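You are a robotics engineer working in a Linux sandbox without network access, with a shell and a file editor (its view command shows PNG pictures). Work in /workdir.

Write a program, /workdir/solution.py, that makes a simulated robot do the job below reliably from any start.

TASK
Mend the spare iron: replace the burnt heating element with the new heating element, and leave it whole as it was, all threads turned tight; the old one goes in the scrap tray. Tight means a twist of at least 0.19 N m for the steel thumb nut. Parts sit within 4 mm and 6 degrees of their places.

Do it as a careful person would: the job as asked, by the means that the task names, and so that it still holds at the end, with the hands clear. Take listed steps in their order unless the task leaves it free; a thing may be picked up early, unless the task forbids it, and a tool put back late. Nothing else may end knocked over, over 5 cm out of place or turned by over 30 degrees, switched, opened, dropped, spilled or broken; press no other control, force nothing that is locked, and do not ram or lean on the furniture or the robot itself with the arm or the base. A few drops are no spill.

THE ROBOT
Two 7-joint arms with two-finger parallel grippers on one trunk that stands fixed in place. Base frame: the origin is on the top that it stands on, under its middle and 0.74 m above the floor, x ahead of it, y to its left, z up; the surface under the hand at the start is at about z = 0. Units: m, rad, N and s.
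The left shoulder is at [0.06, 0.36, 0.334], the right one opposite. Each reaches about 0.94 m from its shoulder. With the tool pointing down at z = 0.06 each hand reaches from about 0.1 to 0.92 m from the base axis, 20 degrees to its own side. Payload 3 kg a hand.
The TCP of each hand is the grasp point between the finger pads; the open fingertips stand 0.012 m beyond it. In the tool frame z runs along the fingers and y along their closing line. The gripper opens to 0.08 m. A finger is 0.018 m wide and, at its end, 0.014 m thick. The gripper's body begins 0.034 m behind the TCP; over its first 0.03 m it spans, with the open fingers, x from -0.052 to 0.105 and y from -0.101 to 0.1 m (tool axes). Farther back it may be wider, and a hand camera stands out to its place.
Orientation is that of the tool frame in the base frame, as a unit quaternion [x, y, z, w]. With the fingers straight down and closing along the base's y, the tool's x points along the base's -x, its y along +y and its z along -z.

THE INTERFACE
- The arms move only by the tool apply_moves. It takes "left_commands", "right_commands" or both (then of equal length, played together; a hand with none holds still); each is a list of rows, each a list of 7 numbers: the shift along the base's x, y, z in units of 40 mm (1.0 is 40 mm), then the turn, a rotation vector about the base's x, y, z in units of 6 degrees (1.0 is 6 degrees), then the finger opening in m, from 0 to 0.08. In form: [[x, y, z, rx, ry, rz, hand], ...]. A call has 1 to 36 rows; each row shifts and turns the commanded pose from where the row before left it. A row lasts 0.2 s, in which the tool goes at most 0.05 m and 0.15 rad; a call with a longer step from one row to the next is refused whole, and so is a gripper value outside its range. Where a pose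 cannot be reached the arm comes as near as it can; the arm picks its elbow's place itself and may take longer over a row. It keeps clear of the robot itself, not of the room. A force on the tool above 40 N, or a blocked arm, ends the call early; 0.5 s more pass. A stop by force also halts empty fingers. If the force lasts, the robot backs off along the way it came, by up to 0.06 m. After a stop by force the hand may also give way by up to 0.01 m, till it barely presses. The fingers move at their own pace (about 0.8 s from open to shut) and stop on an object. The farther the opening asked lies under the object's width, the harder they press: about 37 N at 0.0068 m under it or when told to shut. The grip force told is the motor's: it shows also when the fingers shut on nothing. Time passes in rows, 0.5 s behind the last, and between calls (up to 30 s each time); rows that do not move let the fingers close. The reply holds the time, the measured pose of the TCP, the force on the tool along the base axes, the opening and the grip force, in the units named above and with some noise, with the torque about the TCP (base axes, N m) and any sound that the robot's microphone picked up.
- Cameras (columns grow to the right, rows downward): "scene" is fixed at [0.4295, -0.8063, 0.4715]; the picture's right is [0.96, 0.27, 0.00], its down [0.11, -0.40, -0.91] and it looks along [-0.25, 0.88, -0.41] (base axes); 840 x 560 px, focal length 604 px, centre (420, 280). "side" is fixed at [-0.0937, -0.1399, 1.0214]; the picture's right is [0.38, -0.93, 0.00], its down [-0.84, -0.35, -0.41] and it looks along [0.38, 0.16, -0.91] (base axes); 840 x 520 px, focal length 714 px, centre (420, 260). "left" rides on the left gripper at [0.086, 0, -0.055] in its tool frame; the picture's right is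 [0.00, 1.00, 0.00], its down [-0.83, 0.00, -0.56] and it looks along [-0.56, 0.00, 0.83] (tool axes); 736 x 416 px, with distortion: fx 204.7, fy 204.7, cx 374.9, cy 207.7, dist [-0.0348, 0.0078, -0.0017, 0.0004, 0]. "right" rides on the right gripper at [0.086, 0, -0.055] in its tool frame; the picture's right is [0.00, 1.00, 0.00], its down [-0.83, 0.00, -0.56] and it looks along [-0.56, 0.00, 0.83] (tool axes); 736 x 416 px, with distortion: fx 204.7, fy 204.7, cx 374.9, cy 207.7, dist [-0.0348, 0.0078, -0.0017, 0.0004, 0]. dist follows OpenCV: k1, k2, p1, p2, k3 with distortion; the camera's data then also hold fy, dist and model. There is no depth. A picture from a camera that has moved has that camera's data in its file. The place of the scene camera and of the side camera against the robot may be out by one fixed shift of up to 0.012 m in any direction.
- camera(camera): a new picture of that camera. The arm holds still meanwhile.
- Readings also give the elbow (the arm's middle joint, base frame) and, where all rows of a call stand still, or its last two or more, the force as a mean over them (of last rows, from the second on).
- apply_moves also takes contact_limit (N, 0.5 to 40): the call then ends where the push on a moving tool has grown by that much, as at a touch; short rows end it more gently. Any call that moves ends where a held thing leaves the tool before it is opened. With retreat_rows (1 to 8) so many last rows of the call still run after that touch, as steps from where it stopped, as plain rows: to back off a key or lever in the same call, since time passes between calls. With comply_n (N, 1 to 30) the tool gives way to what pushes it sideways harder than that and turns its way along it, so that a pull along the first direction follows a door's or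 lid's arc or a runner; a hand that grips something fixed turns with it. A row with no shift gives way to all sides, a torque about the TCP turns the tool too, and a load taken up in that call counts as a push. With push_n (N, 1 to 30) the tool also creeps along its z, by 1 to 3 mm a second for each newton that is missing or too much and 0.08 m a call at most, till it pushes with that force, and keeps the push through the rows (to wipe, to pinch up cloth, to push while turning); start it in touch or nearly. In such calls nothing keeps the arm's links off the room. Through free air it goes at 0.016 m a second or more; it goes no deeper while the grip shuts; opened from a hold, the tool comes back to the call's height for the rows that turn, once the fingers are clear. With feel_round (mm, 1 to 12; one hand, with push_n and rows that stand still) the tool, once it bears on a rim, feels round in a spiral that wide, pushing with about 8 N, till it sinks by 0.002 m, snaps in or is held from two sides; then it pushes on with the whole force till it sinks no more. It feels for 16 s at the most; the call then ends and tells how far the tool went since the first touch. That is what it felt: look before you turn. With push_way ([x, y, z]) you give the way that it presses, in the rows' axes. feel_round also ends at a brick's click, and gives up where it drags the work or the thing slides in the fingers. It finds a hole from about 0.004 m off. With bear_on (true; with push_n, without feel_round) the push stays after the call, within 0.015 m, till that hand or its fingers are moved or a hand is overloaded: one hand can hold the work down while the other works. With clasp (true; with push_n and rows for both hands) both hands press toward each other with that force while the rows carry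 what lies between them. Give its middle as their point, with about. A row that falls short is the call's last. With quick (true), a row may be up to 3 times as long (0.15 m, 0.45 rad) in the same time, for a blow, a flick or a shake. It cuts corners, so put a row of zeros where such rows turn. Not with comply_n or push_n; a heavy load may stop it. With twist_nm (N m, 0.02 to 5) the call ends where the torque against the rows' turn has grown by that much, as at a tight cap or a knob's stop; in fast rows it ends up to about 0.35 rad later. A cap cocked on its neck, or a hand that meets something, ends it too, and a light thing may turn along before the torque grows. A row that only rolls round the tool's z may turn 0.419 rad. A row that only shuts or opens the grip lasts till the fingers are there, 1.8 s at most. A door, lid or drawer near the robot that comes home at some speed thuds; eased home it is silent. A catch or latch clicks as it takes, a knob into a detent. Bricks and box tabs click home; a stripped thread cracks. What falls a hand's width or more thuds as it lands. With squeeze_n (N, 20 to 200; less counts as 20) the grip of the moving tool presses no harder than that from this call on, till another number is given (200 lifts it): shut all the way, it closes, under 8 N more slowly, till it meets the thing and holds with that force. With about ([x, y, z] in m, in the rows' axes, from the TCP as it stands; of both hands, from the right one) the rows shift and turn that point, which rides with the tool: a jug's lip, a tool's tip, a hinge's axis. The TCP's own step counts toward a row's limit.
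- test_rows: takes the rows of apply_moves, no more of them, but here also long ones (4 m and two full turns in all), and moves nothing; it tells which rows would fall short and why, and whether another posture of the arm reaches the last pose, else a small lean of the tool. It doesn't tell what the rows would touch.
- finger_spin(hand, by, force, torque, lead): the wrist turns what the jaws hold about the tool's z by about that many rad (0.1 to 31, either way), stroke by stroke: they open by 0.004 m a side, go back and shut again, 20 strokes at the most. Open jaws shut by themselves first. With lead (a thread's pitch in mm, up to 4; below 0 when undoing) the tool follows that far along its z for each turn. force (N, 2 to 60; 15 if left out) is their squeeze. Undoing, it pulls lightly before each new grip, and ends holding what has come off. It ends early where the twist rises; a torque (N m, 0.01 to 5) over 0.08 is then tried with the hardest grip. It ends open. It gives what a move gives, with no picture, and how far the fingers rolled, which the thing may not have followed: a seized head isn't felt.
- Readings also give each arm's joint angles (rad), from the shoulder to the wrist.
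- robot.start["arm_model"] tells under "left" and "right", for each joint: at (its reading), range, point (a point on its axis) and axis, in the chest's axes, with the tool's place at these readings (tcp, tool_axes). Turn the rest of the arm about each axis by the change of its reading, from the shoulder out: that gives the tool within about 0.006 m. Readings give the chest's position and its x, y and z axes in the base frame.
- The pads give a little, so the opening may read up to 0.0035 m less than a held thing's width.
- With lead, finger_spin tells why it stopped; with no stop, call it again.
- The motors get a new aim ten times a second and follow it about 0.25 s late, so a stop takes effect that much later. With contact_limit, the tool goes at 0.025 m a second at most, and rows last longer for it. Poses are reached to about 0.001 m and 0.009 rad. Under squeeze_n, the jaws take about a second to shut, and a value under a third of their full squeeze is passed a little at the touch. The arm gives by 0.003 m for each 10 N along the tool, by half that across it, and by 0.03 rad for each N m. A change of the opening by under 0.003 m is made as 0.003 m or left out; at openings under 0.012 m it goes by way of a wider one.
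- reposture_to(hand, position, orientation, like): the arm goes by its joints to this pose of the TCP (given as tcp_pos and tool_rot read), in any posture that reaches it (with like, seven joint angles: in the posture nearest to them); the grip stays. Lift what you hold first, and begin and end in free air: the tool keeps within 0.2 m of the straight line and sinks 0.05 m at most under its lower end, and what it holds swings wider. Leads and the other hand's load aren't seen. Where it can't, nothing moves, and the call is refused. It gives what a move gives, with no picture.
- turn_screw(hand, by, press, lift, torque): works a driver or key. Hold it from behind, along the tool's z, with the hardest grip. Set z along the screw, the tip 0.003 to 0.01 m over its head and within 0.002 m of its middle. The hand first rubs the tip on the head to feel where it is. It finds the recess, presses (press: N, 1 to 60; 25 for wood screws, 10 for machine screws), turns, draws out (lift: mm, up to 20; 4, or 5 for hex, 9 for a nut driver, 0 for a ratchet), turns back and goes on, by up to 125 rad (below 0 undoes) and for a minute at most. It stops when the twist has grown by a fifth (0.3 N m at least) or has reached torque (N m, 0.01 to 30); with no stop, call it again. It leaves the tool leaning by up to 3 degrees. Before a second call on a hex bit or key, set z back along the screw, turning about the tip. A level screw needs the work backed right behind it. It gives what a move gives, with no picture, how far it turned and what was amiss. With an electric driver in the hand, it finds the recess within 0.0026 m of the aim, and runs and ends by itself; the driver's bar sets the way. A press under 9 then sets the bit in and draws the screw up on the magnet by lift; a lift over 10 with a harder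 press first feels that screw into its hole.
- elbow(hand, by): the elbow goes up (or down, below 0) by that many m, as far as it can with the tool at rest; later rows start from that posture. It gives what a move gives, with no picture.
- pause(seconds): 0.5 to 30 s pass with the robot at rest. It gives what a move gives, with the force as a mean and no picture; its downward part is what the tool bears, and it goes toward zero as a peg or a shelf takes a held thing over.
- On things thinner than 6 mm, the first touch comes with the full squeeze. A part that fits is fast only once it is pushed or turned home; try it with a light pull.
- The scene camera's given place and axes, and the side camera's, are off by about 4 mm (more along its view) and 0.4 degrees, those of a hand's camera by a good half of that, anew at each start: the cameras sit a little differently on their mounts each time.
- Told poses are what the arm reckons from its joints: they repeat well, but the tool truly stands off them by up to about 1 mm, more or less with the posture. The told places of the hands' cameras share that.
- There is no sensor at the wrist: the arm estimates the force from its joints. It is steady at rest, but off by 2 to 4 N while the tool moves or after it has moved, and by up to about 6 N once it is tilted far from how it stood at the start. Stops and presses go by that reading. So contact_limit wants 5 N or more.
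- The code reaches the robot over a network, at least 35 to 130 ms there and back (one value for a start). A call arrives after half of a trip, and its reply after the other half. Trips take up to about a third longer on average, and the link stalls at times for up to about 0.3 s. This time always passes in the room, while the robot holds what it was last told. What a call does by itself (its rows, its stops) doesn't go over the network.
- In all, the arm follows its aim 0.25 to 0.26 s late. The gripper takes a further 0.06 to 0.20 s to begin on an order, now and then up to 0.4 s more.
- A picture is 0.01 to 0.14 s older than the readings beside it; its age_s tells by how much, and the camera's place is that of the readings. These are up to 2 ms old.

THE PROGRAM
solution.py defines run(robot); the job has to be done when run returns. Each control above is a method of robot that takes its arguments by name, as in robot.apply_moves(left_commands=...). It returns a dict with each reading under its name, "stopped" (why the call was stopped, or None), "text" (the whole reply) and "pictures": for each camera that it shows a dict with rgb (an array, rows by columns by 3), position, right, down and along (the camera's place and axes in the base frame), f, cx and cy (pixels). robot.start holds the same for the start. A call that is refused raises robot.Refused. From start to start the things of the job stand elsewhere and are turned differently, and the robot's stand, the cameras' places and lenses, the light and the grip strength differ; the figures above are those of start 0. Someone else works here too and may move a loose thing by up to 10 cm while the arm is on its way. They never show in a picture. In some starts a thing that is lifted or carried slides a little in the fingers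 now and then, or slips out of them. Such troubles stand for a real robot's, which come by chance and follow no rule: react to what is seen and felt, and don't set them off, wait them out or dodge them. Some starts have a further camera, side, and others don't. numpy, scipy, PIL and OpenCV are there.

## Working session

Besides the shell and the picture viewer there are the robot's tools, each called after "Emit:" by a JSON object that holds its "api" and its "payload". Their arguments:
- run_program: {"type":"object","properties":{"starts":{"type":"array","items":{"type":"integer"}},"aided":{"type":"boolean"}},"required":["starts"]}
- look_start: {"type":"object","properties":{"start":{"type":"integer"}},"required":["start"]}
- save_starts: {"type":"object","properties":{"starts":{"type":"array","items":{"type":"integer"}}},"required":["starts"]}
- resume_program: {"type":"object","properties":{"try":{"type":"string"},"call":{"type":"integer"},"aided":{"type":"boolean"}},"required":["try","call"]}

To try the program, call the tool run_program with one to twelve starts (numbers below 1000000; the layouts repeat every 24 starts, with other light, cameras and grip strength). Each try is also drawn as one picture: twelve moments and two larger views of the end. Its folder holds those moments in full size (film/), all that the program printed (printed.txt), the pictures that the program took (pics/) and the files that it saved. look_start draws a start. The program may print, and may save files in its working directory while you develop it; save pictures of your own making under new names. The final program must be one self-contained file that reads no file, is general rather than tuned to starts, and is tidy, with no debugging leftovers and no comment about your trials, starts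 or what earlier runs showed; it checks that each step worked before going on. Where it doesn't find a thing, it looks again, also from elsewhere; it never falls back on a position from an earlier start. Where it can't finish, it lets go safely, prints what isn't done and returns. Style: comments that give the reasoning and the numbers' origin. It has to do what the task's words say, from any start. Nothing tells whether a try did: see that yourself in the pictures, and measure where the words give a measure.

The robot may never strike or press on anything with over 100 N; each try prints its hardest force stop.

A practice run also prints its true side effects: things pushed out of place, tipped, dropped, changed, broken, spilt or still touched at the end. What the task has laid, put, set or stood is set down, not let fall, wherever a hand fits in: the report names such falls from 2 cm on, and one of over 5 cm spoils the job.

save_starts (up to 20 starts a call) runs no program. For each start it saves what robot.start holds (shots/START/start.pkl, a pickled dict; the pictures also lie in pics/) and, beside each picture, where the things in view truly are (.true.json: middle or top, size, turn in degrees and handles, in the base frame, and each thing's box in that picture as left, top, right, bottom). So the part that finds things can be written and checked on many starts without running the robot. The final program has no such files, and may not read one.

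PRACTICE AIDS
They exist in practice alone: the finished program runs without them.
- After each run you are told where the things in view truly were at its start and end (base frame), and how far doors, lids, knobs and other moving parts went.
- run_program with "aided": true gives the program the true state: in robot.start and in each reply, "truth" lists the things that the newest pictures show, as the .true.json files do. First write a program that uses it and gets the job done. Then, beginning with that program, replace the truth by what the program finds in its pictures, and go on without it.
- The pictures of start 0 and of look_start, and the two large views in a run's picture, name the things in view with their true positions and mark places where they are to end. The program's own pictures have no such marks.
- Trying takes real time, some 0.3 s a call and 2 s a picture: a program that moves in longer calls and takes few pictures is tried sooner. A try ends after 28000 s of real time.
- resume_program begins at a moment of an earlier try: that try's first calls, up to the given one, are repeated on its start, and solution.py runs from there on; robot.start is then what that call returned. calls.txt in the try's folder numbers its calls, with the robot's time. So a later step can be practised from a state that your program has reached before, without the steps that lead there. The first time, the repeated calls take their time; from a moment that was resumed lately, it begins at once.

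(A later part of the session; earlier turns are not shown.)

```bash
cd /workdir; cat src/e_arm.py src/f_bench.py
```

```text
# ---------------------------------------------------------------------------
# The arms.
# ---------------------------------------------------------------------------

DOWN = turn(y=180)           # fingers down, closing along y, camera toward the robot
# A wall shelf overhangs the bench, out of all the hand cameras' sight. These
# are its two lower front corners (x, z) with the robot standing at its nearest.
SHELF = ((0.223, 0.714), (0.243, 0.694))
# Left to itself the elbow rides high, into that shelf. So it is kept swung
# inward: most when the arm points ahead, less when it points across, where
# the camera mast is near. These are bearings of the wrist and their swings.
SWINGS = ((-65, -35, -10), (25, 33, 48))
HEADROOM = 0.085             # the forearm's radius of 0.06, and 0.025 to spare
WRIST_ROOM = 0.067           # the wrist's radius of 0.055, and 0.012 to spare
# The mast's foot and direction. Nearer than 0.08 m to it, the robot throws its
# elbow over to the other side, through the shelf; MAST_ROOM stays clear of that.
MAST, MAST_ROOM = (np.array([0, 0, 0.1]), unit(np.array([-0.1, 0, 0.45]))), 0.098
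# The same holds nearer than this to the middle of the other arm's shoulder:
# for the forearm's axis, and for the hub that stands 0.08 m out from the wrist.
SHOULDER_ROOM = np.array([[0.252], [0.184]])
# Joint angles of either arm in such a posture, with the wrist straight ahead.
AHEAD = np.array([-1.5, -0.55, 1.5, 2.4, 0.75, 0.9, 0.0])


def roll_of(change):
    """The share of a change of pose that is a turn about z, in rad."""
    return np.arctan2(change[1, 0] - change[0, 1], change[0, 0] + change[1, 1])


def between(start, end, roll=0.0, stride=0.03):
    """Poses along a straight line, a row apart. Of the two ways round the
    tool's z, it takes the one nearer to roll."""
    change = inverse(start) @ end
    roll += (roll_of(change) - roll + np.pi) % (2 * np.pi) - np.pi
    lean = rotvec_of(change @ pose_of(rotvec=-roll * UP))
    way = end[:3, 3] - start[:3, 3]
    count = int(max(np.linalg.norm(way) / stride, (abs(roll) + np.linalg.norm(lean)) / 0.14)) + 1
    return [pose_of(k * way) @ start @ pose_of(rotvec=k * lean) @ pose_of(rotvec=k * roll * UP)
            for k in np.arange(1, count + 1) / count]


class Chain:
    """An arm's joints, to foresee which poses it can take. tall: the things
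    on the bench that stand high enough for the wrist to meet them."""

    def __init__(self, model, chest, tall):
        self.at, self.tall = np.array(model["at"]), tall
        self.low, self.high = np.array(model["range"]).T
        # A straighter shoulder, elbow or wrist leaves the arm's motion ill defined.
        self.high[1], self.low[[3, 5]] = -0.08, (0.5, 0.25)
        # The elbow can't be swung while one of these is within 0.2 rad of its end.
        self.low[[0, 2]] += 0.22
        self.high[[0, 2]] -= 0.22
        self.points, self.axes = np.array(model["point"]) + chest, unit(np.array(model["axis"]))
        self.skew = np.cross(np.eye(3), self.axes[:, None])
        self.tool = pose_of(np.add(model["tcp"], chest), rotvec_of(np.array(model["tool_axes"]).T))
        self.side = np.sign(self.points[1, 1])

    def place(self, angles):
        """The tool's pose, and each joint's point and axis."""
        change = (angles - self.at)[:, None, None]
        turns = np.tile(np.eye(4), (7, 1, 1))
        turns[:, :3, :3] += np.sin(change) * self.skew + (1 - np.cos(change)) * self.skew @ self.skew
        turns[:, :3, 3] = self.points - dot(turns[:, :3, :3], self.points[:, None])
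        for k in range(1, 7):
            turns[k] = turns[k - 1] @ turns[k]
        points = dot(turns[:, :3, :3], self.points[:, None]) + turns[:, :3, 3]
        return turns[6] @ self.tool, points, dot(turns[:, :3, :3], self.axes[:, None])

    def swing(self, points, extra=0.0):
        """How far the elbow is swung inward and how far it should be, in
        degrees, and the way in which it would have to go."""
        line, upper = unit(points[4] - points[1]), points[3] - points[1]
        inward = unit(np.array([line[1], -line[0], 0])) * self.side
        top = unit(UP - line[2] * line)
        wanted = np.interp(np.degrees(np.arctan2(line[1] * self.side, line[0])), *SWINGS) + extra
        way = np.cos(np.radians(wanted)) * inward - np.sin(np.radians(wanted)) * top
        return np.degrees(np.arctan2(upper @ inward, upper @ top)), wanted, way

    def posture(self, pose, angles=None, swung=True, extra=0.0):
        """The joint angles for a pose, or None: with the elbow swung as it should
        be (or extra degrees more), or else as the robot finds them, by the least
        change. Given the angles of a pose nearby, the wrist rolls on from them."""
        fresh = angles is None
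        if fresh:
            angles = AHEAD.copy()
            x, y = (pose[:3, 3] - self.points[1])[:2]
            angles[0] -= self.side * np.arctan2(y, x)
            angles[6] -= self.side * roll_of(inverse(self.place(angles)[0]) @ pose)
        for _ in range(25):
            tool, points, axes = self.place(angles)
            way = self.swing(points, extra)[2] * swung
            gap = np.append(pose_gap(tool, pose), way @ (points[1] - points[3]))
            if np.abs(gap).max() < 0.001:
                middle = (self.low[6] + self.high[6]) / 2
                return angles - np.eye(7)[6] * fresh * 2 * np.pi * round((angles[6] - middle) / (2 * np.pi))
            moves = np.cross(axes[:, None], [tool[:3, 3], points[3]] - points[:, None])
            rates = np.column_stack([moves[:, 0], axes, moves[:, 1] @ way * (np.arange(7) < 3)])
            step = rates @ np.linalg.solve(rates.T @ rates + 1e-5 * np.eye(7), gap)
            angles = angles + step * min(1, 0.5 / np.abs(step).max())
        return None

    def room(self, angles):
        """How much room is left to each joint's limits, and to the shelf, the
        mast, the other shoulder and the tall things."""
        _, points, axes = self.place(angles)
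        forearm = points[4] + np.linspace(0, 0.31, 8)[:, None] * axes[4] * self.side
        links = np.vstack([forearm, points[3] + np.linspace(-0.06, 0.06, 3)[:, None] * axes[3]])
        wrist = np.array([forearm[:2], points[4] + np.outer((-0.08, 0.08), axes[5])])
        shelf = min(np.hypot((x - links[:, 0]).clip(0), (z - links[:, 2]).clip(0)).min() for x, z in SHELF)
        mast = np.linalg.norm(np.cross(links - MAST[0], MAST[1]), axis=1).min()
        shoulder = np.linalg.norm(wrist - points[1] * [1, -1, 1], axis=2) - SHOULDER_ROOM
        tall = min([thing.distance(wrist).min() for thing in self.tall if thing.pose is not None], default=1)
        return np.r_[np.minimum(angles - self.low, self.high - angles),
                     shelf - HEADROOM, mast - MAST_ROOM, shoulder.min(), tall - WRIST_ROOM]

    def can_follow(self, path, spare):
        """Whether each joint keeps spare rad from its limits along a path, and
        the arm has room. A tight start may be left, but not kept."""
        angles, least = None, None
        for pose in path:
            angles = self.posture(pose, angles)
            if angles is None:
                return False
            room = self.room(angles) - np.repeat([spare, 0.004], (7, 4))
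            least = np.minimum(room - 0.01, 0) if least is None else least
            if np.any(room < least):
                return False
        return room.min() >= 0

    def leeway(self, angles):
        """The room, and how much farther the elbow may drift either way, in rad."""
        swing, wanted, _ = self.swing(self.place(angles)[1])
        return np.r_[self.room(angles), np.radians([swing - max(10, wanted - 20), wanted + 18 - swing])]

    def stretch(self, angles, path):
        """How many rows of a path pass before the leeway is used up."""
        least = np.minimum(self.leeway(angles) - 0.001, 0)
        for count, pose in enumerate(path):
            angles = self.posture(pose, angles, swung=False)
            if angles is None or np.any(self.leeway(angles) < least):
                return count
        return len(path)


@functools.lru_cache(maxsize=None)
def hand_shape(millimetres, in_view=False):
    return solid(*gripper(millimetres / 1000)[3 if in_view else 0:])


class Astray(Trouble):
    """A thing is not where it was thought to be, and has to be looked for."""

    def __init__(self, thing, sign):
        super().__init__(f"the {thing.name} {sign}")
        self.thing = thing


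class Arm:
    """One arm with its camera. readings are shared: each reply tells of both."""

    def __init__(self, robot, side, readings, tall):
        self.robot, self.side, self.readings = robot, side, readings
        self.chain = Chain(robot.start["arm_model"][side], np.array(robot.start["chest position"]), tall)
        self.mount, self.calibrated = np.zeros(6), False
        self.opening = 0.08
        # The part in the fingers, the same as a thing in the tool frame, and its grip.
        self.part = self.load = self.grip = None

    def read(self, name):
        return self.readings[f"{self.side}_{name}"]

    @property
    def pose(self):
        return pose_of(self.read("tcp_pos"), Rotation.from_quat(self.read("tool_rot")).as_rotvec())

    @property
    def angles(self):
        return np.array(self.read("joint angles"))

    @property
    def hold(self):
        """The grip as it was last seen to be."""
        return Grip(inverse(self.load.pose), self.grip.width)

    @property
    def flipped(self):
        """Whether the shoulder or the elbow has gone over to its other side."""
        return self.angles[1] > 0 or self.chain.swing(self.chain.place(self.angles)[1])[0] < 3

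    def hand(self, pose, opening=None, in_view=False):
        opening = self.read("gripper_width") if opening is None else opening
        return Thing(hand_shape(round(1000 * opening), in_view), pose)

    def call(self, control, **arguments):
        """Gives a control to the robot; tells why it stopped, if it did."""
        try:
            reply = getattr(self.robot, control)(**arguments)
        except self.robot.Refused as refusal:
            raise Trouble(f"the {self.side} arm refused to move: {refusal}") from None
        self.readings.update(reply)
        if self.part:
            self.part.pose = self.pose @ self.load.pose
            # The pads give by up to 3.5 mm; any narrower, and they are empty.
            if self.read("gripper_width") < self.grip.width - 0.005:
                raise Astray(self.forget(), "is not in the fingers")
        return reply["stopped"] or ""

    def view(self, picture=None):
        picture = picture or self.robot.camera(camera=self.side)["pictures"][self.side]
        return View(picture, self.mount, self.hand(self.pose, in_view=True))

    def forget(self):
        part, self.part, self.load, self.grip = self.part, None, None, None
        return part

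    def play(self, path, rest=2, **options):
        """Runs through the poses and lets the arm settle; tells why it stopped."""
        units = np.repeat([0.04, np.radians(6)], 3)
        steps = [pose_gap(a, b) / units for a, b in zip([self.pose] + path, path)] + [np.zeros(6)] * rest
        rows = [step.tolist() + [self.opening] for step in steps]
        return self.call("apply_moves", **{f"{self.side}_commands": rows}, **options)

    def reposture(self, angles):
        pose = self.chain.place(angles)[0]
        stopped = self.call("reposture_to", hand=self.side, position=pose[:3, 3].tolist(),
                            orientation=Rotation.from_matrix(pose[:3, :3]).as_quat().tolist(), like=angles.tolist())
        if stopped:
            raise Trouble(f"the {self.side} arm could not change its posture: {stopped}")

    def set_elbow(self, path=()):
        """Swings the elbow so that it stays in bounds for as much of a path as can be."""
        pose, chain = self.pose, self.chain
        postures = (chain.posture(pose, self.angles, extra=extra) for extra in (0, -6, 6, -12, 12))
        angles = max((a for a in postures if a is not None), default=self.angles,
                     key=lambda a: (min(chain.room(a).min(), 0), chain.stretch(a, path)))
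        now, then = chain.place(self.angles)[1], chain.place(angles)[1]
        # Lowering a flipped elbow would only swing it farther out.
        if abs(chain.swing(now)[0] - chain.swing(then)[0]) > 3 and not self.flipped:
            self.call("elbow", hand=self.side, by=then[3, 2] - now[3, 2])

    def prepare(self, goal):
        """Sets the elbow for a straight move beforehand. The tool's true place
        changes a little with the posture, so that comes before the last look."""
        path = between(self.pose, goal, stride=0.015)
        if self.chain.stretch(self.angles, path) < len(path):
            self.set_elbow(path)

    def follow(self, path, **touch):
        """Goes along a path, halting wherever the elbow has to be set. With a
        contact_limit it may end at a touch, and tells whether it did."""
        while path:
            count = self.chain.stretch(self.angles, path[:24])
            if count < min(len(path), 5):
                self.set_elbow(path[:24])
                count = max(self.chain.stretch(self.angles, path[:24]), 2)
            piece, path = path[:count], path[count:]
            stopped = self.play(piece, rest=0 if path else 2, **touch)
            if stopped and touch:
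                return True
            if stopped or np.abs(pose_gap(self.pose, piece[-1]) / np.repeat([0.008, 0.06], 3)).max() > 1:
                raise Trouble(f"the {self.side} hand did not get to {piece[-1][:3, 3].round(3)} {stopped}")
        return False

    def move(self, goal, stride=0.03):
        self.follow(between(self.pose, goal, stride=stride))

    def feel(self, goal, stride=0.005, limit=6):
        """A slow straight move that ends at a touch; tells whether it did.
        The force estimate is off by up to 4 N in motion, hence 6 N."""
        return self.follow(between(self.pose, goal, stride=stride), contact_limit=limit)

    def sweep(self, way):
        """How far the wrist can roll that way, in rad. It stays 0.2 short of what
        limits it, as the robot does. More than 2 would swing the elbow too far."""
        path = [self.pose @ pose_of(rotvec=0.1 * k * way * UP) for k in range(1, 23)]
        return 0.1 * max(self.chain.stretch(self.angles, path) - 2, 0)

    def jaws(self, opening):
        self.opening = opening
        self.play([], rest=4, squeeze_n=200)


# ---------------------------------------------------------------------------
# The bench: what stands where, and ways for the hand between those things.
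# ---------------------------------------------------------------------------

# The workplace round the repair mat, in the base's axes: the bench's ends,
# the wall behind it, and the laundry tub and cloth dish at its right end.
BENCH_X, BENCH_Y = (-0.39, 0.41), (-0.6, 0.6)
ROOM = solid(box((0.41, 0.5), (-0.8, 0.8), (0.0, 0.5)),
             box((0.01, 0.3), (-0.595, -0.395), (0.0, 0.085)),
             box((0.03, 0.28), (-0.58, -0.41), (0.0, 0.145)),
             box((-0.15, 0.02), (-0.62, -0.42), (0.0, 0.06)))
# The feet and shoulders of the robot's arms, and its camera mast, in the base frame.
FEET = solid(*(drum(0.06, y, zs, radius) for y in (-0.36, 0.36)
               for zs, radius in (((0.0, 0.25), 0.088), ((0.25, 0.42), 0.135))),
             box((-0.11, 0.085), (-0.05, 0.05), (0.0, 0.1)), np.vstack([ring(0, 0, 0.1, 0.03), ring(-0.1, 0, 0.55, 0.03)]))


def clearance(thing, obstacles, enough=0.04):
    """How near a thing comes to any of the obstacles, up to enough."""
    probes, middle = carry(thing.pose, thing.shape.probes), thing.middle
    for other in obstacles:
        if other.distance(middle) < thing.shape.radius + enough:
            enough = min(enough, other.distance(probes).min())
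            if other.shape.radius < 0.2:     # a stud can pass between the probes of the hand
                enough = min(enough, thing.distance(carry(other.pose, other.shape.probes)).min())
    return enough


def route(arm, start, goal, obstacles, opening=None, load=None):
    """A path from start to goal: up, across and down, in a bow if need be; or None."""

    def room(pose):
        moving = [arm.hand(pose, opening)] + ([Thing(load.shape, pose @ load.pose)] if load else [])
        return min(min(clearance(thing, obstacles, 0.015), thing.bottom) for thing in moving)

    ends = [arm.chain.posture(pose) for pose in (start, goal)]
    if ends[0] is None or not arm.chain.can_follow([goal], 0.02):
        return None
    # The wrist's joint can't go all the way round, so it sets the way of the roll.
    roll = arm.chain.side * (ends[0][6] - ends[1][6])
    # Straight up and down, the hand is sure to a millimetre. Going across, it
    # cuts corners, so it gets 12 mm wherever there is that much.
    least, wide = (min(room(start), enough) - 0.001 for enough in (0.003, 0.011))
    a, b = start[:3, 3], goal[:3, 3]
    side = unit(np.cross(UP, b - a))
    bows = (0.0, 0.06, -0.06, 0.12, -0.12) if np.linalg.norm((b - a)[:2]) > 0.1 else (0.0,)
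    # Best at the height of the higher end or over it. A hand that is near its
    # joints' limits may have to stay lower, or to rise turning or reaching out.
    low, high = sorted((a[2], b[2]))
    heights = sorted({high, *(max(low, z) for z in (0.1, 0.14, 0.18, 0.22, 0.26))},
                     key=lambda z: (z < high, abs(z - high)))
    turning = between(start, pose_of(a - b) @ goal, roll)
    outsets = [(start, 0.0)]
    if wide > 0.003:
        outward = unit((a - arm.chain.points[1]) * [1, 1, 0])
        outsets += [(turning[len(turning) // 2], roll / 2), (pose_of(0.06 * outward) @ start, 0.0)]
    for (outset, rolled), margin, height in itertools.product(outsets, (0.012, 0.005), heights):
        first, last = at_height(outset, height), at_height(goal, height)
        up, down = ([] if np.allclose(p, q) else between(p, q, r) for p, q, r in ((start, first, rolled), (last, goal, 0)))
        if (min(room(first), room(last)) < margin or any(room(pose) < least for pose in down)
                or any(room(pose) < (least if outset is start else wide) for pose in up)):
            continue
        straight = between(first, last, roll - rolled, stride=0.025)
        share = np.arange(1, len(straight) + 1) / len(straight)
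        for bow in bows:
            across = [pose_of(side * bow * np.sin(np.pi * k)) @ pose for k, pose in zip(share, straight)]
            # A row at rest keeps each corner sharp.
            path = up + up[-1:] + across + across[-1:] * bool(down) + down
            if all(room(pose) >= margin for pose in across) and arm.chain.can_follow([start] + path, 0.02):
                return path
    return None


def parking_spots(arm, origin):
    """The points of the bench's free left end that the left hand can work at."""
    spots = np.array([(x, y, 0) for x in np.arange(0.0, 0.4, 0.015) for y in np.arange(0.15, 0.6, 0.015)]) + origin
    # With the tool down, the arm works well this far from its shoulder.
    spots = spots[np.abs(np.linalg.norm(spots[:, :2] - (0.06, 0.36), axis=1) - 0.525) < 0.2]
    return spots[[arm.chain.can_follow([shift(x, y, 0.02) @ turn(z=-45) @ DOWN], 0.0) for x, y, _ in spots]]


def room_at(points, obstacles, origin):
    """The room round each row of points. The bench's edge gets 20 mm more: what falls there is lost."""
    edge = origin[1] + BENCH_Y[1] - 0.02 - points[..., 1]
    return np.min([edge] + [other.distance(points) for other in obstacles], axis=(0, 2))


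def allot_parking(parts, spots, obstacles, taken, origin):
    """Gives each part one of the spots, clear of the room that is taken by
    the hand later on. The biggest part chooses first."""
    for part in parts:
        best, grip = (-1.0, None), part.grips[0]
        hand = hand_shape(round(1000 * grip.opening))
        for yaw in part.parking_yaws:
            pose = turn(z=yaw) @ part.upright
            room = room_at(carry(pose, part.shape.probes[::2]) + spots[:, None], obstacles + taken, origin)
            good = np.argsort(-room)[:120]
            points = carry(pose @ grip.pose, hand.probes[::3]) + spots[good, None]
            room = np.minimum(room[good], np.min([other.distance(points).min(axis=1) for other in obstacles], axis=0))
            worth = room.clip(None, 0.028) - 0.02 * np.linalg.norm(spots[good] - origin, axis=1)
            if worth.max() > best[0]:
                best = (worth.max(), pose_of(spots[good[worth.argmax()]]) @ pose, room[worth.argmax()])
        if best[2] < 0.005:
            raise Trouble(f"there is no room to lay the {part.name} aside")
        part.asides = [pose_of(-origin) @ best[1]]
        taken = taken + [Thing(solid(part.shape.probes), best[1]), Thing(hand, best[1] @ grip.pose)]


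class Grip:
    """A tool pose in a part's own frame, and the part's width between the fingers.
    slant: how far the hand leans while the part is upright."""

    def __init__(self, pose, width):
        self.pose, self.width, self.opening = pose, width, min(width + 0.018, 0.08)
        self.slant = tilt_of(pose @ DOWN)


class Part(Thing):
    """A thing of the job. grips: the best first; makeshifts: grips that only
    serve to lay it better; seat: its pose in the iron; entry: how far over its
    seat it first meets the sole or the studs; tilts: the ways in which it can
    lie, as turns about its y; asides: poses in which it can be laid aside, in
    the frame of the bench."""

    def __init__(self, name, shape, slack=FLAT, grips=(), makeshifts=(), seat=np.eye(4), entry=0.0,
                 tilts=(0,), parking_yaws=(0,)):
        super().__init__(shape, None, slack)
        self.name, self.grips, self.makeshifts = name, list(grips), list(makeshifts)
        self.seat, self.entry, self.tilts, self.parking_yaws = seat, entry, tilts, parking_yaws
        self.upright, self.asides = self.laid(pose_of(-shape.middle), UP), []

    def laid(self, pose, up, z=0.0):
        """The pose next to this one in which it lies at height z, with its direction up on top."""
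        way = pose[:3, :3] @ up
        axis = unit(np.cross(way, UP) + 1e-9 * pose[:3, 1])
        pose = nudged(pose, np.r_[0, 0, 0, np.arccos(way[2].clip(-1, 1)) * axis], carry(pose, self.shape.middle))
        return shift(z=z - Thing(self.shape, pose).bottom) @ pose

    def lyings(self, z, slack, sight=UP):
        """For each way that it can lie at height z, guesses at all yaws. They
        are moved along a line of sight, so as to look the same from there."""
        for tilt in self.tilts:
            guess = Thing(self.shape, self.laid(self.pose, carry(turn(y=tilt), UP), z), slack)
            guess.pose = pose_of(sight * [1, 1, 0] * (guess.middle - self.middle)[2] / sight[2]) @ guess.pose
            yield spun(guess, 0 if self.shape is NUT and tilt % 180 == 0 else 180)

    def tipped(self, grip, tilt):
        """Its pose on the bench in a grip, when the hand leans so as to give it that tilt."""
        axis = unit(np.cross(grip.pose[:3, 2], UP) + [0, 1e-9, 0])
        pose = DOWN @ inverse(grip.pose)
        return self.laid(pose_of(-carry(pose, self.shape.middle)) @ pose, carry(pose_of(rotvec=np.radians(tilt) * axis), UP))


def make_parts():
    # The fingers reach 14 mm beyond the TCP, so each grip takes the top 12 to
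    # 24 mm of the part and stays clear of what lies under it.
    grips = [Grip(shift(z=0.1425) @ turn(z=yaw) @ DOWN, 0.0245) for yaw in (0, -90, 90, 180, -45, 45)]
    # A nut that has fallen may lie on both its rims, on its head's rim or upside
    # down. Near the bench the hand can lean by 30 degrees toward its camera and
    # by 50 away from it, so a slanting grip can tip it by a quarter turn.
    ways = [(slant, z, side, yaw) for slant, z in ((40, 0.137), (62, 0.137), (130, 0.13), (152, 0.13))
            for side in range(0, 360, 45) for yaw in (0, 180)]
    # Out of a tight corner it is first fetched by an upright hand, turned any way.
    ways += [(slant, 0.1345, 0, yaw + off) for slant in (0, 62, 90, 180) for off in (0, 20, -20, 45) for yaw in (0, 180, 90, -90)]
    makeshifts = [Grip(shift(z=z) @ turn(z=side) @ turn(y=slant) @ turn(z=yaw) @ DOWN @ shift(z=-0.007), 0.018)
                  for slant, z, side, yaw in sorted(ways, key=lambda way: way[0])]
    nuts = [Part(f"{end} nut", NUT, FLAT * [1, 1, 1, 1, 1, 1e-3], grips, makeshifts, shift(y=y), entry=0.015,
                 tilts=(0, 58, 90, 180), parking_yaws=range(-135, 46, 45)) for end, y in zip(("rear", "front"), STUDS)]
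    grips = [Grip(shift(0, 0.009, 0.114) @ turn(z=yaw) @ DOWN, 0.030) for yaw in (-90, 90)]
    # A handle that has fallen lies on its feet's edges and its bar, and is taken by a post.
    makeshifts = [Grip(shift(0, y, 0.074) @ turn(y=side * slant) @ turn(z=yaw) @ DOWN @ shift(z=-0.004), 0.031)
                  for slant in (68, 72, 101) for side in (1, -1) for y in STUDS for yaw in (0, 180)]
    handle = Part("handle", HANDLE, FLAT, grips, makeshifts, entry=0.089, tilts=(0, 101, -101),
                  parking_yaws=range(-30, 151, 30))
    # The studs stand higher than the hand's body and camera while it holds the
    # knob. Turned 35 degrees off their line, it lets both pass beside it.
    grips = [Grip(shift(0, 0.009, 0.068) @ turn(z=yaw) @ DOWN, 0.031) for yaw in (-55, -125, 55, 125)]
    cover = Part("cover", COVER, FLAT, grips, entry=0.092, parking_yaws=range(-75, 121, 15))
    # The block lies only 30 mm behind the rear stud. Taken near one end, with
    # the hand leaning out that way, it lets the stud pass beside the body.
    grips = [Grip(shift(side * 0.02, 0.0876, 0.046) @ turn(y=side * lean) @ turn(z=90 - 90 * side * way) @ DOWN, 0.0146)
             for way in (1, -1) for lean in (22, 32) for side in (1, -1)]
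    # Where that hand has no room, the block can be taken across its middle or
    # by its ends, or the tube by one leg; upright, or leaning along the pads.
    holds = [(shift(0, 0.0876, 0.044), 0.0146), (shift(0, 0.0876, 0.044) @ turn(z=90), 0.0684)]
    holds += [(shift(x, y, 0.0335) @ turn(z=90), 0.009) for y in (0.045, 0.012) for x in (-0.032, 0.032)]
    # Leaning, the corners of the fingers dip 2.5 mm lower than their ends did.
    makeshifts = [Grip(shift(z=0.0025 * bool(lean)) @ hold @ turn(z=yaw) @ turn(y=lean) @ DOWN, width)
                  for hold, width in holds for lean in (0, 25, -20, 40) for yaw in (0, 180)]
    # An element may lie aslant, with one end on the spare part board.
    aslant = np.r_[0.05, 0.05, 0.004, np.radians([4, 4, 20])]
    elements = [Part(f"{age} element", ELEMENT, aslant, grips, makeshifts, entry=0.012) for age in ("burnt", "new")]
    for element in elements:
        # The spare lies to the right of the mat, where both hands reach.
        element.asides = [shift(x, y) @ turn(z=yaw) @ element.upright for yaw in (0, 30, -30, 60, -60, 90, -90)
                          for y in (-0.255, -0.2, -0.3) for x in (0.06, 0.1, 0.02, 0.14)]
    return nuts, handle, cover, *elements
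```

```bash
cd /workdir; cat src/g_job.py
```

```text
# ---------------------------------------------------------------------------
# The job.
# ---------------------------------------------------------------------------

# An arm that is not needed waits folded at its own side, the elbow behind it.
RESTING = np.array([-0.5, -0.55, -0.45, 2.8, -0.3, 0.88, 0.0])
# A shoulder bulges along its second joint's axis. The left wrist works close by
# the right shoulder, so that goes on to turn its bulge out of the way.
RESTS = {"left": [RESTING], "right": [RESTING, np.array([0.6, -0.83, -1.27, 2.54, -0.89, 1.12, 0.57])]}
# Where an arm takes up its work. On the way between the two the hand rises by
# 0.1 m, so both lie low enough to keep the wrist under the shelf.
READY = {"left": shift(0.3, 0.0, 0.22) @ DOWN, "right": shift(0.33, -0.14, 0.22) @ DOWN}
SURE = 0.35        # the match from which a thing counts as seen; true fits give 0.6 to 0.95
THREAD = 0.006     # a nut takes the thread this far over its seat; the pitch is 1 mm
TIGHT = 0.25       # N m: the task's 0.19, and room for the noise of the wrist's estimate
# What can slide between the pads, in the tool's axes: along and about x, y and
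# z. Slides are looked for in hops of that kind; most go down as well.
IN_HAND = np.r_[0.004, 0.0005, 0.004, np.radians([1.5, 8, 3])]
SLIDES = [np.r_[x, 0, z, np.radians([0, lean, roll])] for z in (0, 0.004)
          for x, lean, roll in ((0, 0, 0), (0.003, 0, 0), (-0.003, 0, 0), (0, 5, 0), (0, -5, 0), (0, 0, 4), (0, 0, -4))]
SLIDES.append(np.r_[0, 0, -0.004, 0, 0, 0])
# Slack of a thing that may lie on anything, and of one that was seen a moment
# ago: the hand's told place is off by up to 1 mm, more or less with the posture.
LOOSE = np.r_[0.05, 0.05, 0.004, np.radians([5, 5, 20])]
SETTLED = np.r_[0.001, 0.001, 0.0002, np.radians([0.1, 0.1, 0.5])]
# What a part may lie on: the bench, the tray's floor, the mat or the spare part
# board, the sole, and the cover when laid aside and when in its place.
LEVELS = (0.0, 0.004, 0.008, 0.018, 0.034, 0.052)
# How much room the hand is to have: to things and to the bench top in m, and to
# its joints' limits in rad. The last resorts are BARE for what is in hand, and
# GRAZING for what is to be taken: the hand is drawn a little large, and goes by feel.
AMPLE, FAIR, SCANT = (0.007, 0.001, 0.17), (0.0045, 0.0, 0.09), (0.002, 0.0, 0.02)
BARE, GRAZING = (0.001, -0.003, 0.01), (-0.0015, 0.0, 0.01)
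# The bores leave the studs about 1 mm of play. A part that catches is tried
# once more as it is then seen to sit, and then one and two plays aside.
RETRIES = [np.zeros(3)] * 2 + [*ring(0, 0, 0, 0.001, count=5), *ring(0, 0, 0, -0.002, count=7)]


def misfit(part, pose):
    """How far any point of a part is from where it would be at a pose."""
    # A nut is round, so only its axis counts.
    points = np.outer((0.122, 0.147), UP) if part.shape is NUT else part.shape.probes
    return np.linalg.norm(carry(part.pose, points) - carry(pose, points), axis=1).max()


class Job:
    def __init__(self, robot):
        self.nuts, self.handle, self.cover, self.burnt, self.new = make_parts()
        self.parts = [*self.nuts, self.handle, self.cover, self.burnt, self.new]
        self.mat, self.sole = Part("mat", MAT), Part("sole", SOLE)
        self.tray, self.leaflet = Part("scrap tray", TRAY), Part("leaflet", LEAFLET)
        self.bench = Thing(ROOM, None)
        self.start, readings = robot.start, dict(robot.start)
        self.left, self.right = (Arm(robot, side, readings, [self.bench, self.leaflet]) for side in ("left", "right"))
        self.arm = None       # only one arm is over the bench at a time
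        self.patience = 15    # how often a thing may go astray before the job is given up

    def parking(self):
        return parking_spots(self.left, self.bench.pose[:3, 3])

    def things(self, *apart):
        """All that is known to stand in the way, of the hand or of its sight."""
        things = [self.bench, self.mat, self.sole, self.tray, self.leaflet, *self.parts]
        return [Thing(FEET, np.eye(4))] + [Thing(TRAY_WALLS, t.pose) if t is self.tray else t
                                           for t in things if t.pose is not None and t not in apart]

    def seated(self):
        return [p for p in self.parts if p.pose is not None and misfit(p, self.sole.pose @ p.seat) < 0.008]

    # -- Moving about --------------------------------------------------------

    def way_to(self, *goals):
        """A path to the first of the goals that the hand can get to, or None."""
        arm = self.arm
        paths = (route(arm, arm.pose, goal, self.things(arm.part), load=arm.load) for goal in goals)
        return next(filter(None, paths), None)

    def travel(self, *goals):
        """Goes to one of the goals, if need be by way of where the arm takes up its work."""
        arm, ready = self.arm, READY[self.arm.side]
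        path = not arm.flipped and self.way_to(*goals)
        if not path:
            arm.follow(self.way_to(ready))
            if arm.flipped:
                arm.reposture(arm.chain.posture(ready))
            path = self.way_to(*goals)
        if not path:
            raise Trouble(f"the {arm.side} hand has no clear way to {goals[0][:3, 3].round(3)}")
        arm.follow(path)

    def rest(self, arm):
        if arm is self.arm:
            self.travel(READY[arm.side])
            self.arm = None
        for angles in RESTS[arm.side]:
            arm.reposture(angles)

    def wake(self, arm):
        """Sends the other arm to rest and brings this one over the bench."""
        if arm is not self.arm:
            self.rest(self.right if arm is self.left else self.left)
            for angles in RESTS[arm.side][:-1] + [arm.chain.posture(READY[arm.side])]:
                arm.reposture(angles)
            self.arm = arm
        if not arm.calibrated and self.sole.pose is not None:
            self.calibrate()

    # -- Looking -------------------------------------------------------------

    def outlooks(self, point, heights=(0.24,), yaws=(0, -70, 70, -140, 140)):
        """Pictures of a point from each side that the hand can get to."""
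        for yaw in yaws:
            path = self.way_to(*(shift(*point[:2], z) @ turn(z=yaw) @ shift(-back, aside) @ DOWN
                                 for back in (0.0, 0.07, -0.05, 0.14) for z in heights for aside in (0, 0.08, -0.08)))
            if path:
                self.arm.follow(path)
                yield self.arm.view()

    def tour(self, thing, span):
        """Pictures of where a thing was, and then of places farther afield, with their
        offsets: from where the hand is, then from all round. The thing is lost if they run out."""
        middle = thing.middle
        for offset in (np.zeros(3), *ring(0, 0, 0, 1.5 * span, count=6)):
            for view in itertools.chain([self.arm.view()], self.outlooks(middle + offset)):
                yield offset, view
        raise Trouble(f"the {thing.name} is nowhere to be seen")

    def sightings(self, thing, span, guesses, earlier=()):
        """Looks for a thing within span of the guesses. Gives each picture that shows it, and sets its pose."""
        for offset, view in self.tour(thing, span):
            moved = [Thing(guess.shape, pose_of(offset) @ guess.pose, guess.slack) for guess in guesses]
            found = search([*earlier, view], moved, span, self.things(thing))
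            if found.match > SURE + 0.1:
                thing.pose = found.pose
                yield view

    def glimpses(self, nut):
        """The same for a nut, which from afar is only a speck. No speck is given more than twice."""
        given = np.empty((0, 3))
        for _, view in self.tour(nut, 0.15):
            for speck in view.specks(self.arm.pose[:3, 3], self.things(nut, self.mat)):
                x, y, _ = speck - self.bench.pose[:3, 3]
                # The bolts of the robot's own feet look much like nuts.
                if (BENCH_X[0] < x < BENCH_X[1] and BENCH_Y[0] < y < BENCH_Y[1] and FEET.distance(speck) > 0.05
                        and np.sum(np.linalg.norm(given - speck, axis=1) < 0.02) < 2):
                    given, sight = np.vstack([given, speck]), speck - view.pose[:3, 3]
                    nut.pose = pose_of(speck + sight * nut.shape.radius / 2 / sight[2] - nut.shape.middle)
                    yield view

    def find(self, thing, span, guesses, earlier=()):
        return next(self.sightings(thing, span, guesses, earlier))

    def find_part(self, part):
        """Finds a part that may lie any way up, on anything. Two looks from close by,
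        from other sides, have to bear out the first; they also tell the height."""
        guesses = [Thing(part.shape, part.pose, LOOSE)]
        guesses += [guess for z in LEVELS[1::2] for way in part.lyings(z, LOOSE) for guess in way]
        for view in self.glimpses(part) if part.shape is NUT else self.sightings(part, 0.15, guesses):
            yaws = sorted(range(-150, 91, 30), key=lambda yaw: abs(abs(yaw - yaw_of(self.arm.pose @ DOWN)) - 45))
            heights = part.middle[2] + min(4 * part.shape.radius, 0.11) + np.array([0.0, 0.04, 0.09, 0.14])
            views = [view, *itertools.islice(self.outlooks(part.middle, heights, yaws), 2)][-2:]
            sight = part.middle - view.pose[:3, 3]
            ways = [way for z in LEVELS for slack in (FLAT, LOOSE) for way in part.lyings(z, slack, sight)]
            fits = [search(views, way, 0.012, self.things(part), tries=2)
                    for way in ways + [[Thing(part.shape, part.pose, LOOSE)]]]
            # More freedom always fits a little better, so it has to be clearly better.
            best = max(fits, key=lambda thing: thing.match + 0.03 * (thing.slack is FLAT))
            if best.match > SURE + 0.15:
                part.pose = best.pose
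                return

    def track(self, thing, views, slack=None):
        """Refits a thing to the views. The newest has to bear it out alone."""
        others = self.things(thing)
        check = Thing(thing.shape, thing.pose, thing.slack if slack is None else slack)
        fit(views[-1:], [check], others)
        if check.seen < 1500 * thing.shape.radius:     # too little of it shows to tell
            return
        if check.match < SURE or misfit(thing, check.pose) > 0.01:
            raise Astray(thing, "is not where it was")
        thing.pose = check.pose
        if len(views) > 1:
            fit(views, [thing], others, reaches=(3, 2, 2))

    def round_views(self, yaws):
        """Pictures of the iron from several sides, from just over the nuts."""
        views = []
        for yaw in yaws:
            self.travel(*(shift(*self.sole.pose[:2, 3], 0.19) @ shift(*aside) @ turn(z=yaw * self.arm.chain.side) @ DOWN
                          for aside in ((0, 0), (0.02, 0.05), (0.03, 0.09), (-0.04, 0))))
            views.append(self.arm.view())
        return views

    def calibrate(self):
        """Turning the hand over the iron tells the camera's error on its mount
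        from the iron's place: the first turns with the hand, the second stays."""
        views = self.round_views((0, -90, -180))
        iron = [self.mat, self.sole] + [p for p in self.seated() if p is not self.burnt]
        on_mat = [inverse(self.mat.pose) @ thing.pose for thing in iron]
        fit(views, [self.mat], self.things(self.mat), reaches=(12, 9, 6, 4, 3), mount=True)
        for thing, pose in zip(iron, on_mat):
            thing.pose = self.mat.pose @ pose
        fit(views, iron, reaches=(4, 3, 2, 2), mount=True)
        if self.mat.match < 0.5:
            raise Trouble(f"the {self.arm.side} camera's pictures of the mat don't agree")
        self.arm.calibrated = True

    def survey(self):
        first = self.left.view(self.start["pictures"]["left"])
        # Back and down first: that takes the forearms away from the shelf.
        for arm in (self.left, self.right):
            x, y, _ = arm.pose[:3, 3]
            arm.play(between(arm.pose, shift(max(x - 0.08, 0.36), y, 0.29) @ DOWN))
        self.wake(self.left)
        self.travel(shift(z=0.05) @ READY["left"])
        self.mat.pose = shift(0.3, -0.05)
        view = self.find(self.mat, 0.18, spun(self.mat, 90))
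        # The mat looks the same both ways round; the cover's outline does not.
        ways = [Thing(COVER, self.mat.pose @ turn(z=yaw), FLAT) for yaw in (0, 180)]
        for way in ways:
            fit([view], [way], [Thing(HANDLE, way.pose)])
        self.mat.pose = self.mat.pose @ turn(z=0 if ways[0].match > ways[1].match else 180)
        for thing in (self.sole, *self.nuts, self.handle, self.cover, self.burnt):
            thing.pose = self.mat.pose @ thing.seat
        self.bench.pose = pose_of(self.mat.pose[:3, 3])
        self.calibrate()
        self.burnt.pose = self.sole.pose
        self.travel(self.bench.pose @ shift(z=0.26) @ DOWN)
        # The leaflet stands behind the mat, the tray to its left, the spare to its right.
        self.leaflet.pose = self.bench.pose @ shift(x=0.28)
        self.find(self.leaflet, 0.18, spun(self.leaflet, 15), [first])
        self.tray.pose = self.bench.pose @ shift(0.05, 0.3)
        self.find(self.tray, 0.15, spun(self.tray, 90))
        self.travel(*(shift(0.34, self.bench.pose[1, 3] - y, 0.22) @ turn(z=-30) @ DOWN for y in (0.17, 0.14, 0.1)))
        self.new.pose = self.bench.pose @ shift(0.05, -0.26, LEVELS[2]) @ self.new.upright
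        self.find_part(self.new)

    def recover(self, thing):
        """Backs off and finds a thing that has gone astray."""
        arm = self.arm
        if not arm.part:
            arm.jaws(min(arm.read("gripper_width") + 0.018, 0.08))
        arm.feel(shift(z=np.clip(0.21 - arm.pose[2, 3], 0.0, 0.1)) @ arm.pose, limit=15)
        iron = [self.sole, *self.seated()]
        if thing in iron:
            if arm.part:     # it would hide the iron
                self.bring(arm.part, self.asides(arm.part), 0.015)
            # The whole iron may have been moved. Its uppermost wide part shows best where to.
            lead = self.cover if self.cover in iron else self.sole
            before = lead.pose
            self.find(lead, 0.12, spun(lead, 60))
            for other in iron:
                if other is not lead:
                    other.pose = lead.pose @ inverse(before) @ other.pose
            self.look_over(self.sole)
        if thing is self.tray:
            self.find(thing, 0.15, spun(thing, 90))
        elif thing is not self.sole:
            self.find_part(thing)

    def persist(self, step, *arguments):
        """Does a step, and finds again whatever turns out to have moved."""
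        while True:
            try:
                return step(*arguments)
            except Astray as astray:
                self.patience -= 1
                if self.patience < 0:
                    raise Trouble(f"{astray}, after too many mishaps") from None
                thing = astray.thing
            self.persist(self.recover, thing)
< truncated lines 273-332 >
...[seat for seat in part.asides if useful(seat)]
        if part.shape is not ELEMENT:
            # A fallen part is stood up in stages, each with a less slanting grip than the last.
            better += [(self.left, other) for other in part.makeshifts if other.slant < grip.slant - 15]
            for tilt in (tilt for tilt in part.tilts if tilt >= 0 and abs(grip.slant - tilt) < 75):
                lying = part.tipped(grip, tilt)
                spots = [spot for spot in self.free_spots(part) if useful(spot @ lying)]
                # Where the hand can't lean all the way, the part's weight does the rest.
                for short in np.sign(grip.slant - tilt) * np.array([0, 8, 12, 16]):
                    seats += [spot @ part.tipped(grip, tilt + short) for spot in spots]
        return self.asides(part, seats)

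    def plan(self, part, goals):
        """An arm and a grip with which a part can be both taken and put."""
        both = (self.left, self.right)
        # Only the elements have stopovers on the right hand's side.
        for direct, eases, arms in ((True, (AMPLE, SCANT), both),
                                    (False, (AMPLE, SCANT), both if part.shape is ELEMENT else both[:1]),
                                    (False, (GRAZING,), both)):
            grips = part.grips if direct else part.grips + part.makeshifts
            for grip, ease, arm in itertools.product(grips, eases, arms):
                high = self.above(part, part.pose) @ grip.pose
                if (self.workable(arm, part, part.pose, grip, ease)
                        and route(arm, READY[arm.side], high, self.things(), grip.opening)
                        and self.choose(arm, part, high, grip, goals if direct else self.stopovers(part, grip, goals), ease)):
                    return arm, grip
        raise Astray(part, "can be taken by neither hand as it seems to lie")

    # -- Taking and putting --------------------------------------------------

    def reach_round(self, part, grip):
        """Brings the open fingers round a part, looking at each stage of the way."""
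        arm = self.arm
        arm.jaws(grip.opening)
        self.travel(shift(z=0.05) @ part.pose @ grip.pose)
        arm.prepare(part.pose @ grip.pose)
        views = [arm.view()]
        self.track(part, views)
        arm.move(shift(z=0.03) @ part.pose @ grip.pose)
        if arm.feel(part.pose @ grip.pose) and arm.pose[2, 3] > (part.pose @ grip.pose)[2, 3] + 0.003:
            raise Astray(part, "is in the fingers' way")
        self.track(part, views + [arm.view()])
        if np.linalg.norm(pose_gap(arm.pose, part.pose @ grip.pose)[:2]) > 0.0005:
            arm.play([at_height(part.pose @ grip.pose, arm.pose[2, 3])])

    def lift(self, part, grip):
        """Shuts the fingers on a part and lifts it clear."""
        arm = self.arm
        arm.part, arm.grip, arm.load = part, grip, Thing(part.shape, inverse(grip.pose))
        arm.jaws(0.0)
        arm.move(self.above(part, part.pose) @ grip.pose, stride=0.012)
        self.weigh()

    def weigh(self):
        """Looks at how the part sits in the fingers; gives the picture."""
        arm = self.arm
        view = arm.view()
        inside, shape, before = [view.from_tool()], arm.load.shape, arm.load.pose
        still = Thing(shape, before, IN_HAND * [1, 1, 1, 0.05, 0.05, 1], np.zeros(3))
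        fit(inside, [still])
        slid = climb(inside, Thing(shape, before, IN_HAND, np.zeros(3)), SLIDES)
        if slid.match < SURE + 0.25:
            turned = [Thing(shape, turn(*angle * axis) @ before, IN_HAND, np.zeros(3))
                      for angle in sorted(range(-45, 46, 5), key=abs) for axis in np.eye(3)]
            far = climb(inside, search(inside, turned, 0.02, plane=np.eye(3)[::2]), SLIDES)
            slid = far if far.match > slid.match else slid
        # Of so many fits one is always a little better, so it has to be clearly better.
        load = slid if slid.match > still.match + 0.05 else still
        if load.match < SURE:
            raise Trouble(f"the {arm.part.name} can't be made out in the fingers")
        arm.load = load
        arm.part.pose = arm.pose @ load.pose
        return view

    def set_down(self, base, seat):
        """Lowers the held part till it touches; tells whether that was where it should."""
        arm = self.arm
        home = base.pose @ seat @ inverse(arm.load.pose)
        # An element may come to rest on the spare part board.
        spare = LEVELS[2] * (arm.part.shape is ELEMENT and base is self.bench) + 0.003
        if not arm.feel(shift(z=spare) @ home):
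            arm.feel(shift(z=-0.003) @ home, 0.001)
        return arm.pose[2, 3] < home[2, 3] + spare + 0.001

    def slip_on(self, seat):
        """Lowers the held part into the iron; tells whether its grip let it get there.
        It is never pressed while it catches: that would twist it in the fingers."""
        arm, part, goal = self.arm, self.arm.part, self.sole.pose @ seat
        entry = part.entry - seat[2, 3]
        # The height to go to, the stride, and the touch. It goes slowly past the studs' tips
        # and the shoulders 15 mm under them, and at the end. On the studs it rubs a little.
        stages = ((entry + 0.008, 0.005, 6), (max(entry - 0.019, -0.001), 0.001, 6), (0.008, 0.004, 9), (-0.001, 0.001, 9))

        def left():
            return arm.pose[2, 3] - (goal @ inverse(arm.load.pose))[2, 3]

        for aside in RETRIES:
            for rise, stride, limit in stages:
                if left() > rise + 0.003:
                    self.weigh()
                    home = pose_of(aside) @ goal @ inverse(arm.load.pose)
                    arm.move(at_height(home, arm.pose[2, 3]))
                    if not self.workable(arm, part, goal, arm.hold, BARE):
                        return False
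                    if arm.feel(shift(z=rise) @ home, stride, limit):
                        break
            if left() < 0.002:
                return True
            arm.move(shift(z=0.005) @ arm.pose)
        arm.move(at_height(arm.pose, (self.above(part, goal) @ arm.hold.pose)[2, 3]), stride=0.012)
        raise Astray(self.sole, f"does not take the {part.name}")

    def put(self, goals):
        """Carries the held part to one of its goals, or else to a stopover, and lets go once it rests there."""
        arm, part, grip = self.arm, self.arm.part, self.arm.hold
        direct = arm.grip in part.grips and self.choose(arm, part, arm.pose, grip, goals, AMPLE, SCANT, BARE)
        choice = direct or self.choose(arm, part, arm.pose, grip, self.stopovers(part, grip, goals), AMPLE, SCANT, BARE)
        if not choice:
            raise Trouble(f"the {part.name} can't be set down as it sits in the fingers")
        base, seat = choice
        self.travel(self.above(part, base.pose @ seat) @ grip.pose)
        arm.prepare(base.pose @ seat @ grip.pose)
        view = self.weigh()
        if base is self.sole and self.cover in self.seated():
            self.track(self.cover, [view], SETTLED)
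        if base is not self.bench:
            self.track(base, [view], SETTLED)
        goal = base.pose @ seat
        if not self.workable(arm, part, goal, arm.hold, BARE):
            return     # it has slid on the way, so the place has to be chosen anew
        high = self.above(part, goal) @ arm.hold.pose
        arm.move(high)
        if not (self.slip_on(seat) if base is self.sole else self.set_down(base, seat)):
            arm.move(at_height(arm.pose, high[2, 3]), stride=0.012)
            self.weigh()
            return
        arm.forget()
        arm.jaws(grip.opening)
        arm.move(self.leaving(part, arm.pose))
        part.pose = goal
        if direct:
            self.track(part, [arm.view()])
        else:
            self.find_part(part)

    def bring(self, part, goals, near):
        """Gets a part to within near of one of its goals: seats on a base."""
        for _ in range(16):
            if self.arm.part:
                self.put(goals)
            elif min(misfit(part, base.pose @ seat) for base, seat in goals) < near:
                return
            else:
                arm, grip = self.plan(part, goals)
                self.wake(arm)
                self.reach_round(part, grip)
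                self.lift(part, grip)
        raise Trouble(f"the {part.name} does not go where it belongs")

    # -- The nuts ------------------------------------------------------------

    def rise(self, nut):
        return nut.pose[2, 3] - self.sole.pose[2, 3]

    def stroke(self, nut, way, torque, look):
        """Turns a nut on (way 1) or off (-1) by one sweep of the wrist; tells
        by how many rad, and why it stopped short."""
        arm = self.arm
        views = [arm.view()] if look else []
        if arm.sweep(1) + arm.sweep(-1) < 1.2:
            arm.set_elbow()
        back = arm.sweep(-way)
        upright = turn(z=yaw_of(arm.pose @ DOWN) + way * np.degrees(back)) @ DOWN
        arm.play(between(arm.pose, pose_of((nut.pose @ nut.grips[0].pose)[:3, 3]) @ upright, -way * back))
        if look:
            # The two ends of the sweep show it from two sides, which gives its height.
            found = Thing(NUT, nut.pose, nut.slack + np.r_[0, 0, 0.003, 0, 0, 0])
            fit(views + [arm.view()], [found], self.things(nut))
            if found.match < SURE:
                raise Astray(nut, "is not between the fingers")
            nut.pose = found.pose
        angle = max(arm.sweep(way), 0.8)
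        stopped = arm.call("finger_spin", hand=arm.side, by=way * angle, lead=way, torque=torque)
        if not stopped:
            nut.pose = at_height(nut.pose, np.clip(nut.pose[2, 3] - way * 0.001 * angle / (2 * np.pi), -0.001, THREAD + 0.001))
        return angle, stopped

    def unscrew(self, nut):
        """Undoes a nut, if it is on its stud, and ends holding it."""
        if nut not in self.seated():
            return
        arm, grip = self.plan(nut, self.asides(nut))
        self.wake(arm)
        self.reach_round(nut, grip)
        idle = 0.0
        for count in range(60):     # its six turns take about twenty strokes
            look = count % 4 == 3
            angle, stopped = self.stroke(nut, -1, 0.6, look)
            # Off its thread, a nut may still hang on the stud and not be felt to be
            # free. Once it is seen at the thread's end, two more turns make sure.
            idle = idle + angle if (look or idle) and self.rise(nut) > THREAD - 0.0004 else 0.0
            if "come off" in stopped or idle > 4 * np.pi:
                nut.pose = arm.pose @ inverse(grip.pose)
                self.lift(nut, grip)
                return
        raise Trouble(f"the {nut.name} does not come off")

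    def tighten(self, nut):
        """Runs a nut down its stud; tells whether it has come tight on its seat."""
        if nut not in self.seated():
            return False
        arm, grip = self.plan(nut, [(self.sole, nut.seat @ turn(z=yaw_of(nut.pose)))])
        self.wake(arm)
        self.reach_round(nut, grip)
        stops = 0
        for count in range(60):
            # One stop could be a chance reading; it has to hold at a second try.
            stopped = self.stroke(nut, 1, TIGHT, stops or count % 4 == 3)[1]
            stops = stops + 1 if "torque asked for" in stopped else 0
            if stops == 2 or (count > 16 and self.rise(nut) > THREAD - 0.001):
                break
        arm.jaws(grip.opening)
        arm.move(shift(z=0.04) @ arm.pose)
        self.track(nut, [arm.view()])
        return stops == 2 and self.rise(nut) < 0.002

    def fasten(self, nut):
        on_thread = [(self.sole, shift(z=THREAD) @ nut.seat @ turn(z=yaw)) for yaw in (0, -90, 90, 180)]
        for _ in range(3):
            self.persist(self.bring, nut, on_thread, 0.003)
            if self.persist(self.tighten, nut):
                return
            # It has not taken the thread, or has jammed on it: off, and on again.
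            self.persist(self.unscrew, nut)
        raise Trouble(f"the {nut.name} does not come tight")

    # -- The whole job -------------------------------------------------------

    def look_over(self, *things):
        """Finds exactly where things of the iron are."""
        self.wake(self.left)
        views = self.round_views((-90, 0))
        for thing in things:
            self.track(thing, views)

    def take_apart(self):
        # The tray leaves an element 25 mm to spare on every side.
        scrap = [(self.tray, turn(z=yaw) @ shift(x, y, LEVELS[1]) @ self.burnt.upright)
                 for yaw in (0, 180) for x in (0, -0.012, 0.012) for y in (0, -0.012, 0.012)]
        aside = [self.cover, self.handle, *self.nuts[::-1]]
        hands = [self.left.hand(pose @ self.burnt.grips[0].pose) for pose in (self.burnt.pose, self.tray.pose @ scrap[0][1])]
        allot_parking(aside, self.parking, self.things(*aside), hands + [self.tray], self.bench.pose[:3, 3])
        for part in aside[::-1]:
            if part in self.nuts:
                self.persist(self.unscrew, part)
            self.persist(self.bring, part, self.asides(part), 0.015)
        self.persist(self.bring, self.burnt, scrap, 0.015)

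    def put_together(self):
        for part in (self.new, self.cover, self.handle, *self.nuts[::-1]):
            self.persist(self.look_over, self.sole)
            if part in self.nuts:
                self.fasten(part)
            else:
                self.persist(self.bring, part, [(self.sole, part.seat)], 0.004)
        # Drawing one end of the handle down may have eased the nut at the other.
        if not self.persist(self.tighten, self.nuts[1]):
            raise Trouble(f"the {self.nuts[1].name} is not tight")
        outside = [self.cover, self.handle, *self.nuts]
        self.persist(self.look_over, self.sole, *outside)
        for part in outside:
            if misfit(part, self.sole.pose @ part.seat) > 0.004:
                raise Trouble(f"the {part.name} does not sit in its place")

    def mend(self):
        self.survey()
        self.take_apart()
        self.put_together()
        self.rest(self.arm)

    def let_go(self):
        """Sets down what is held, in its place aside or else on whatever is under it, and backs off."""
        arm = self.arm
        if arm.part:
            with contextlib.suppress(Trouble):
                self.put(self.asides(arm.part))
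        if arm.part:
            with contextlib.suppress(Trouble):
                arm.feel(at_height(arm.pose, 0.015))
        arm.forget()
        arm.jaws(min(arm.read("gripper_width") + 0.018, 0.08))
        arm.feel(at_height(arm.pose, max(arm.pose[2, 3], 0.2)))


def run(robot):
    job = Job(robot)
    try:
        job.mend()
    except Trouble as trouble:
        print(f"The iron is not mended: {trouble}.")
        if job.arm:
            with contextlib.suppress(Trouble):
                job.let_go()
```

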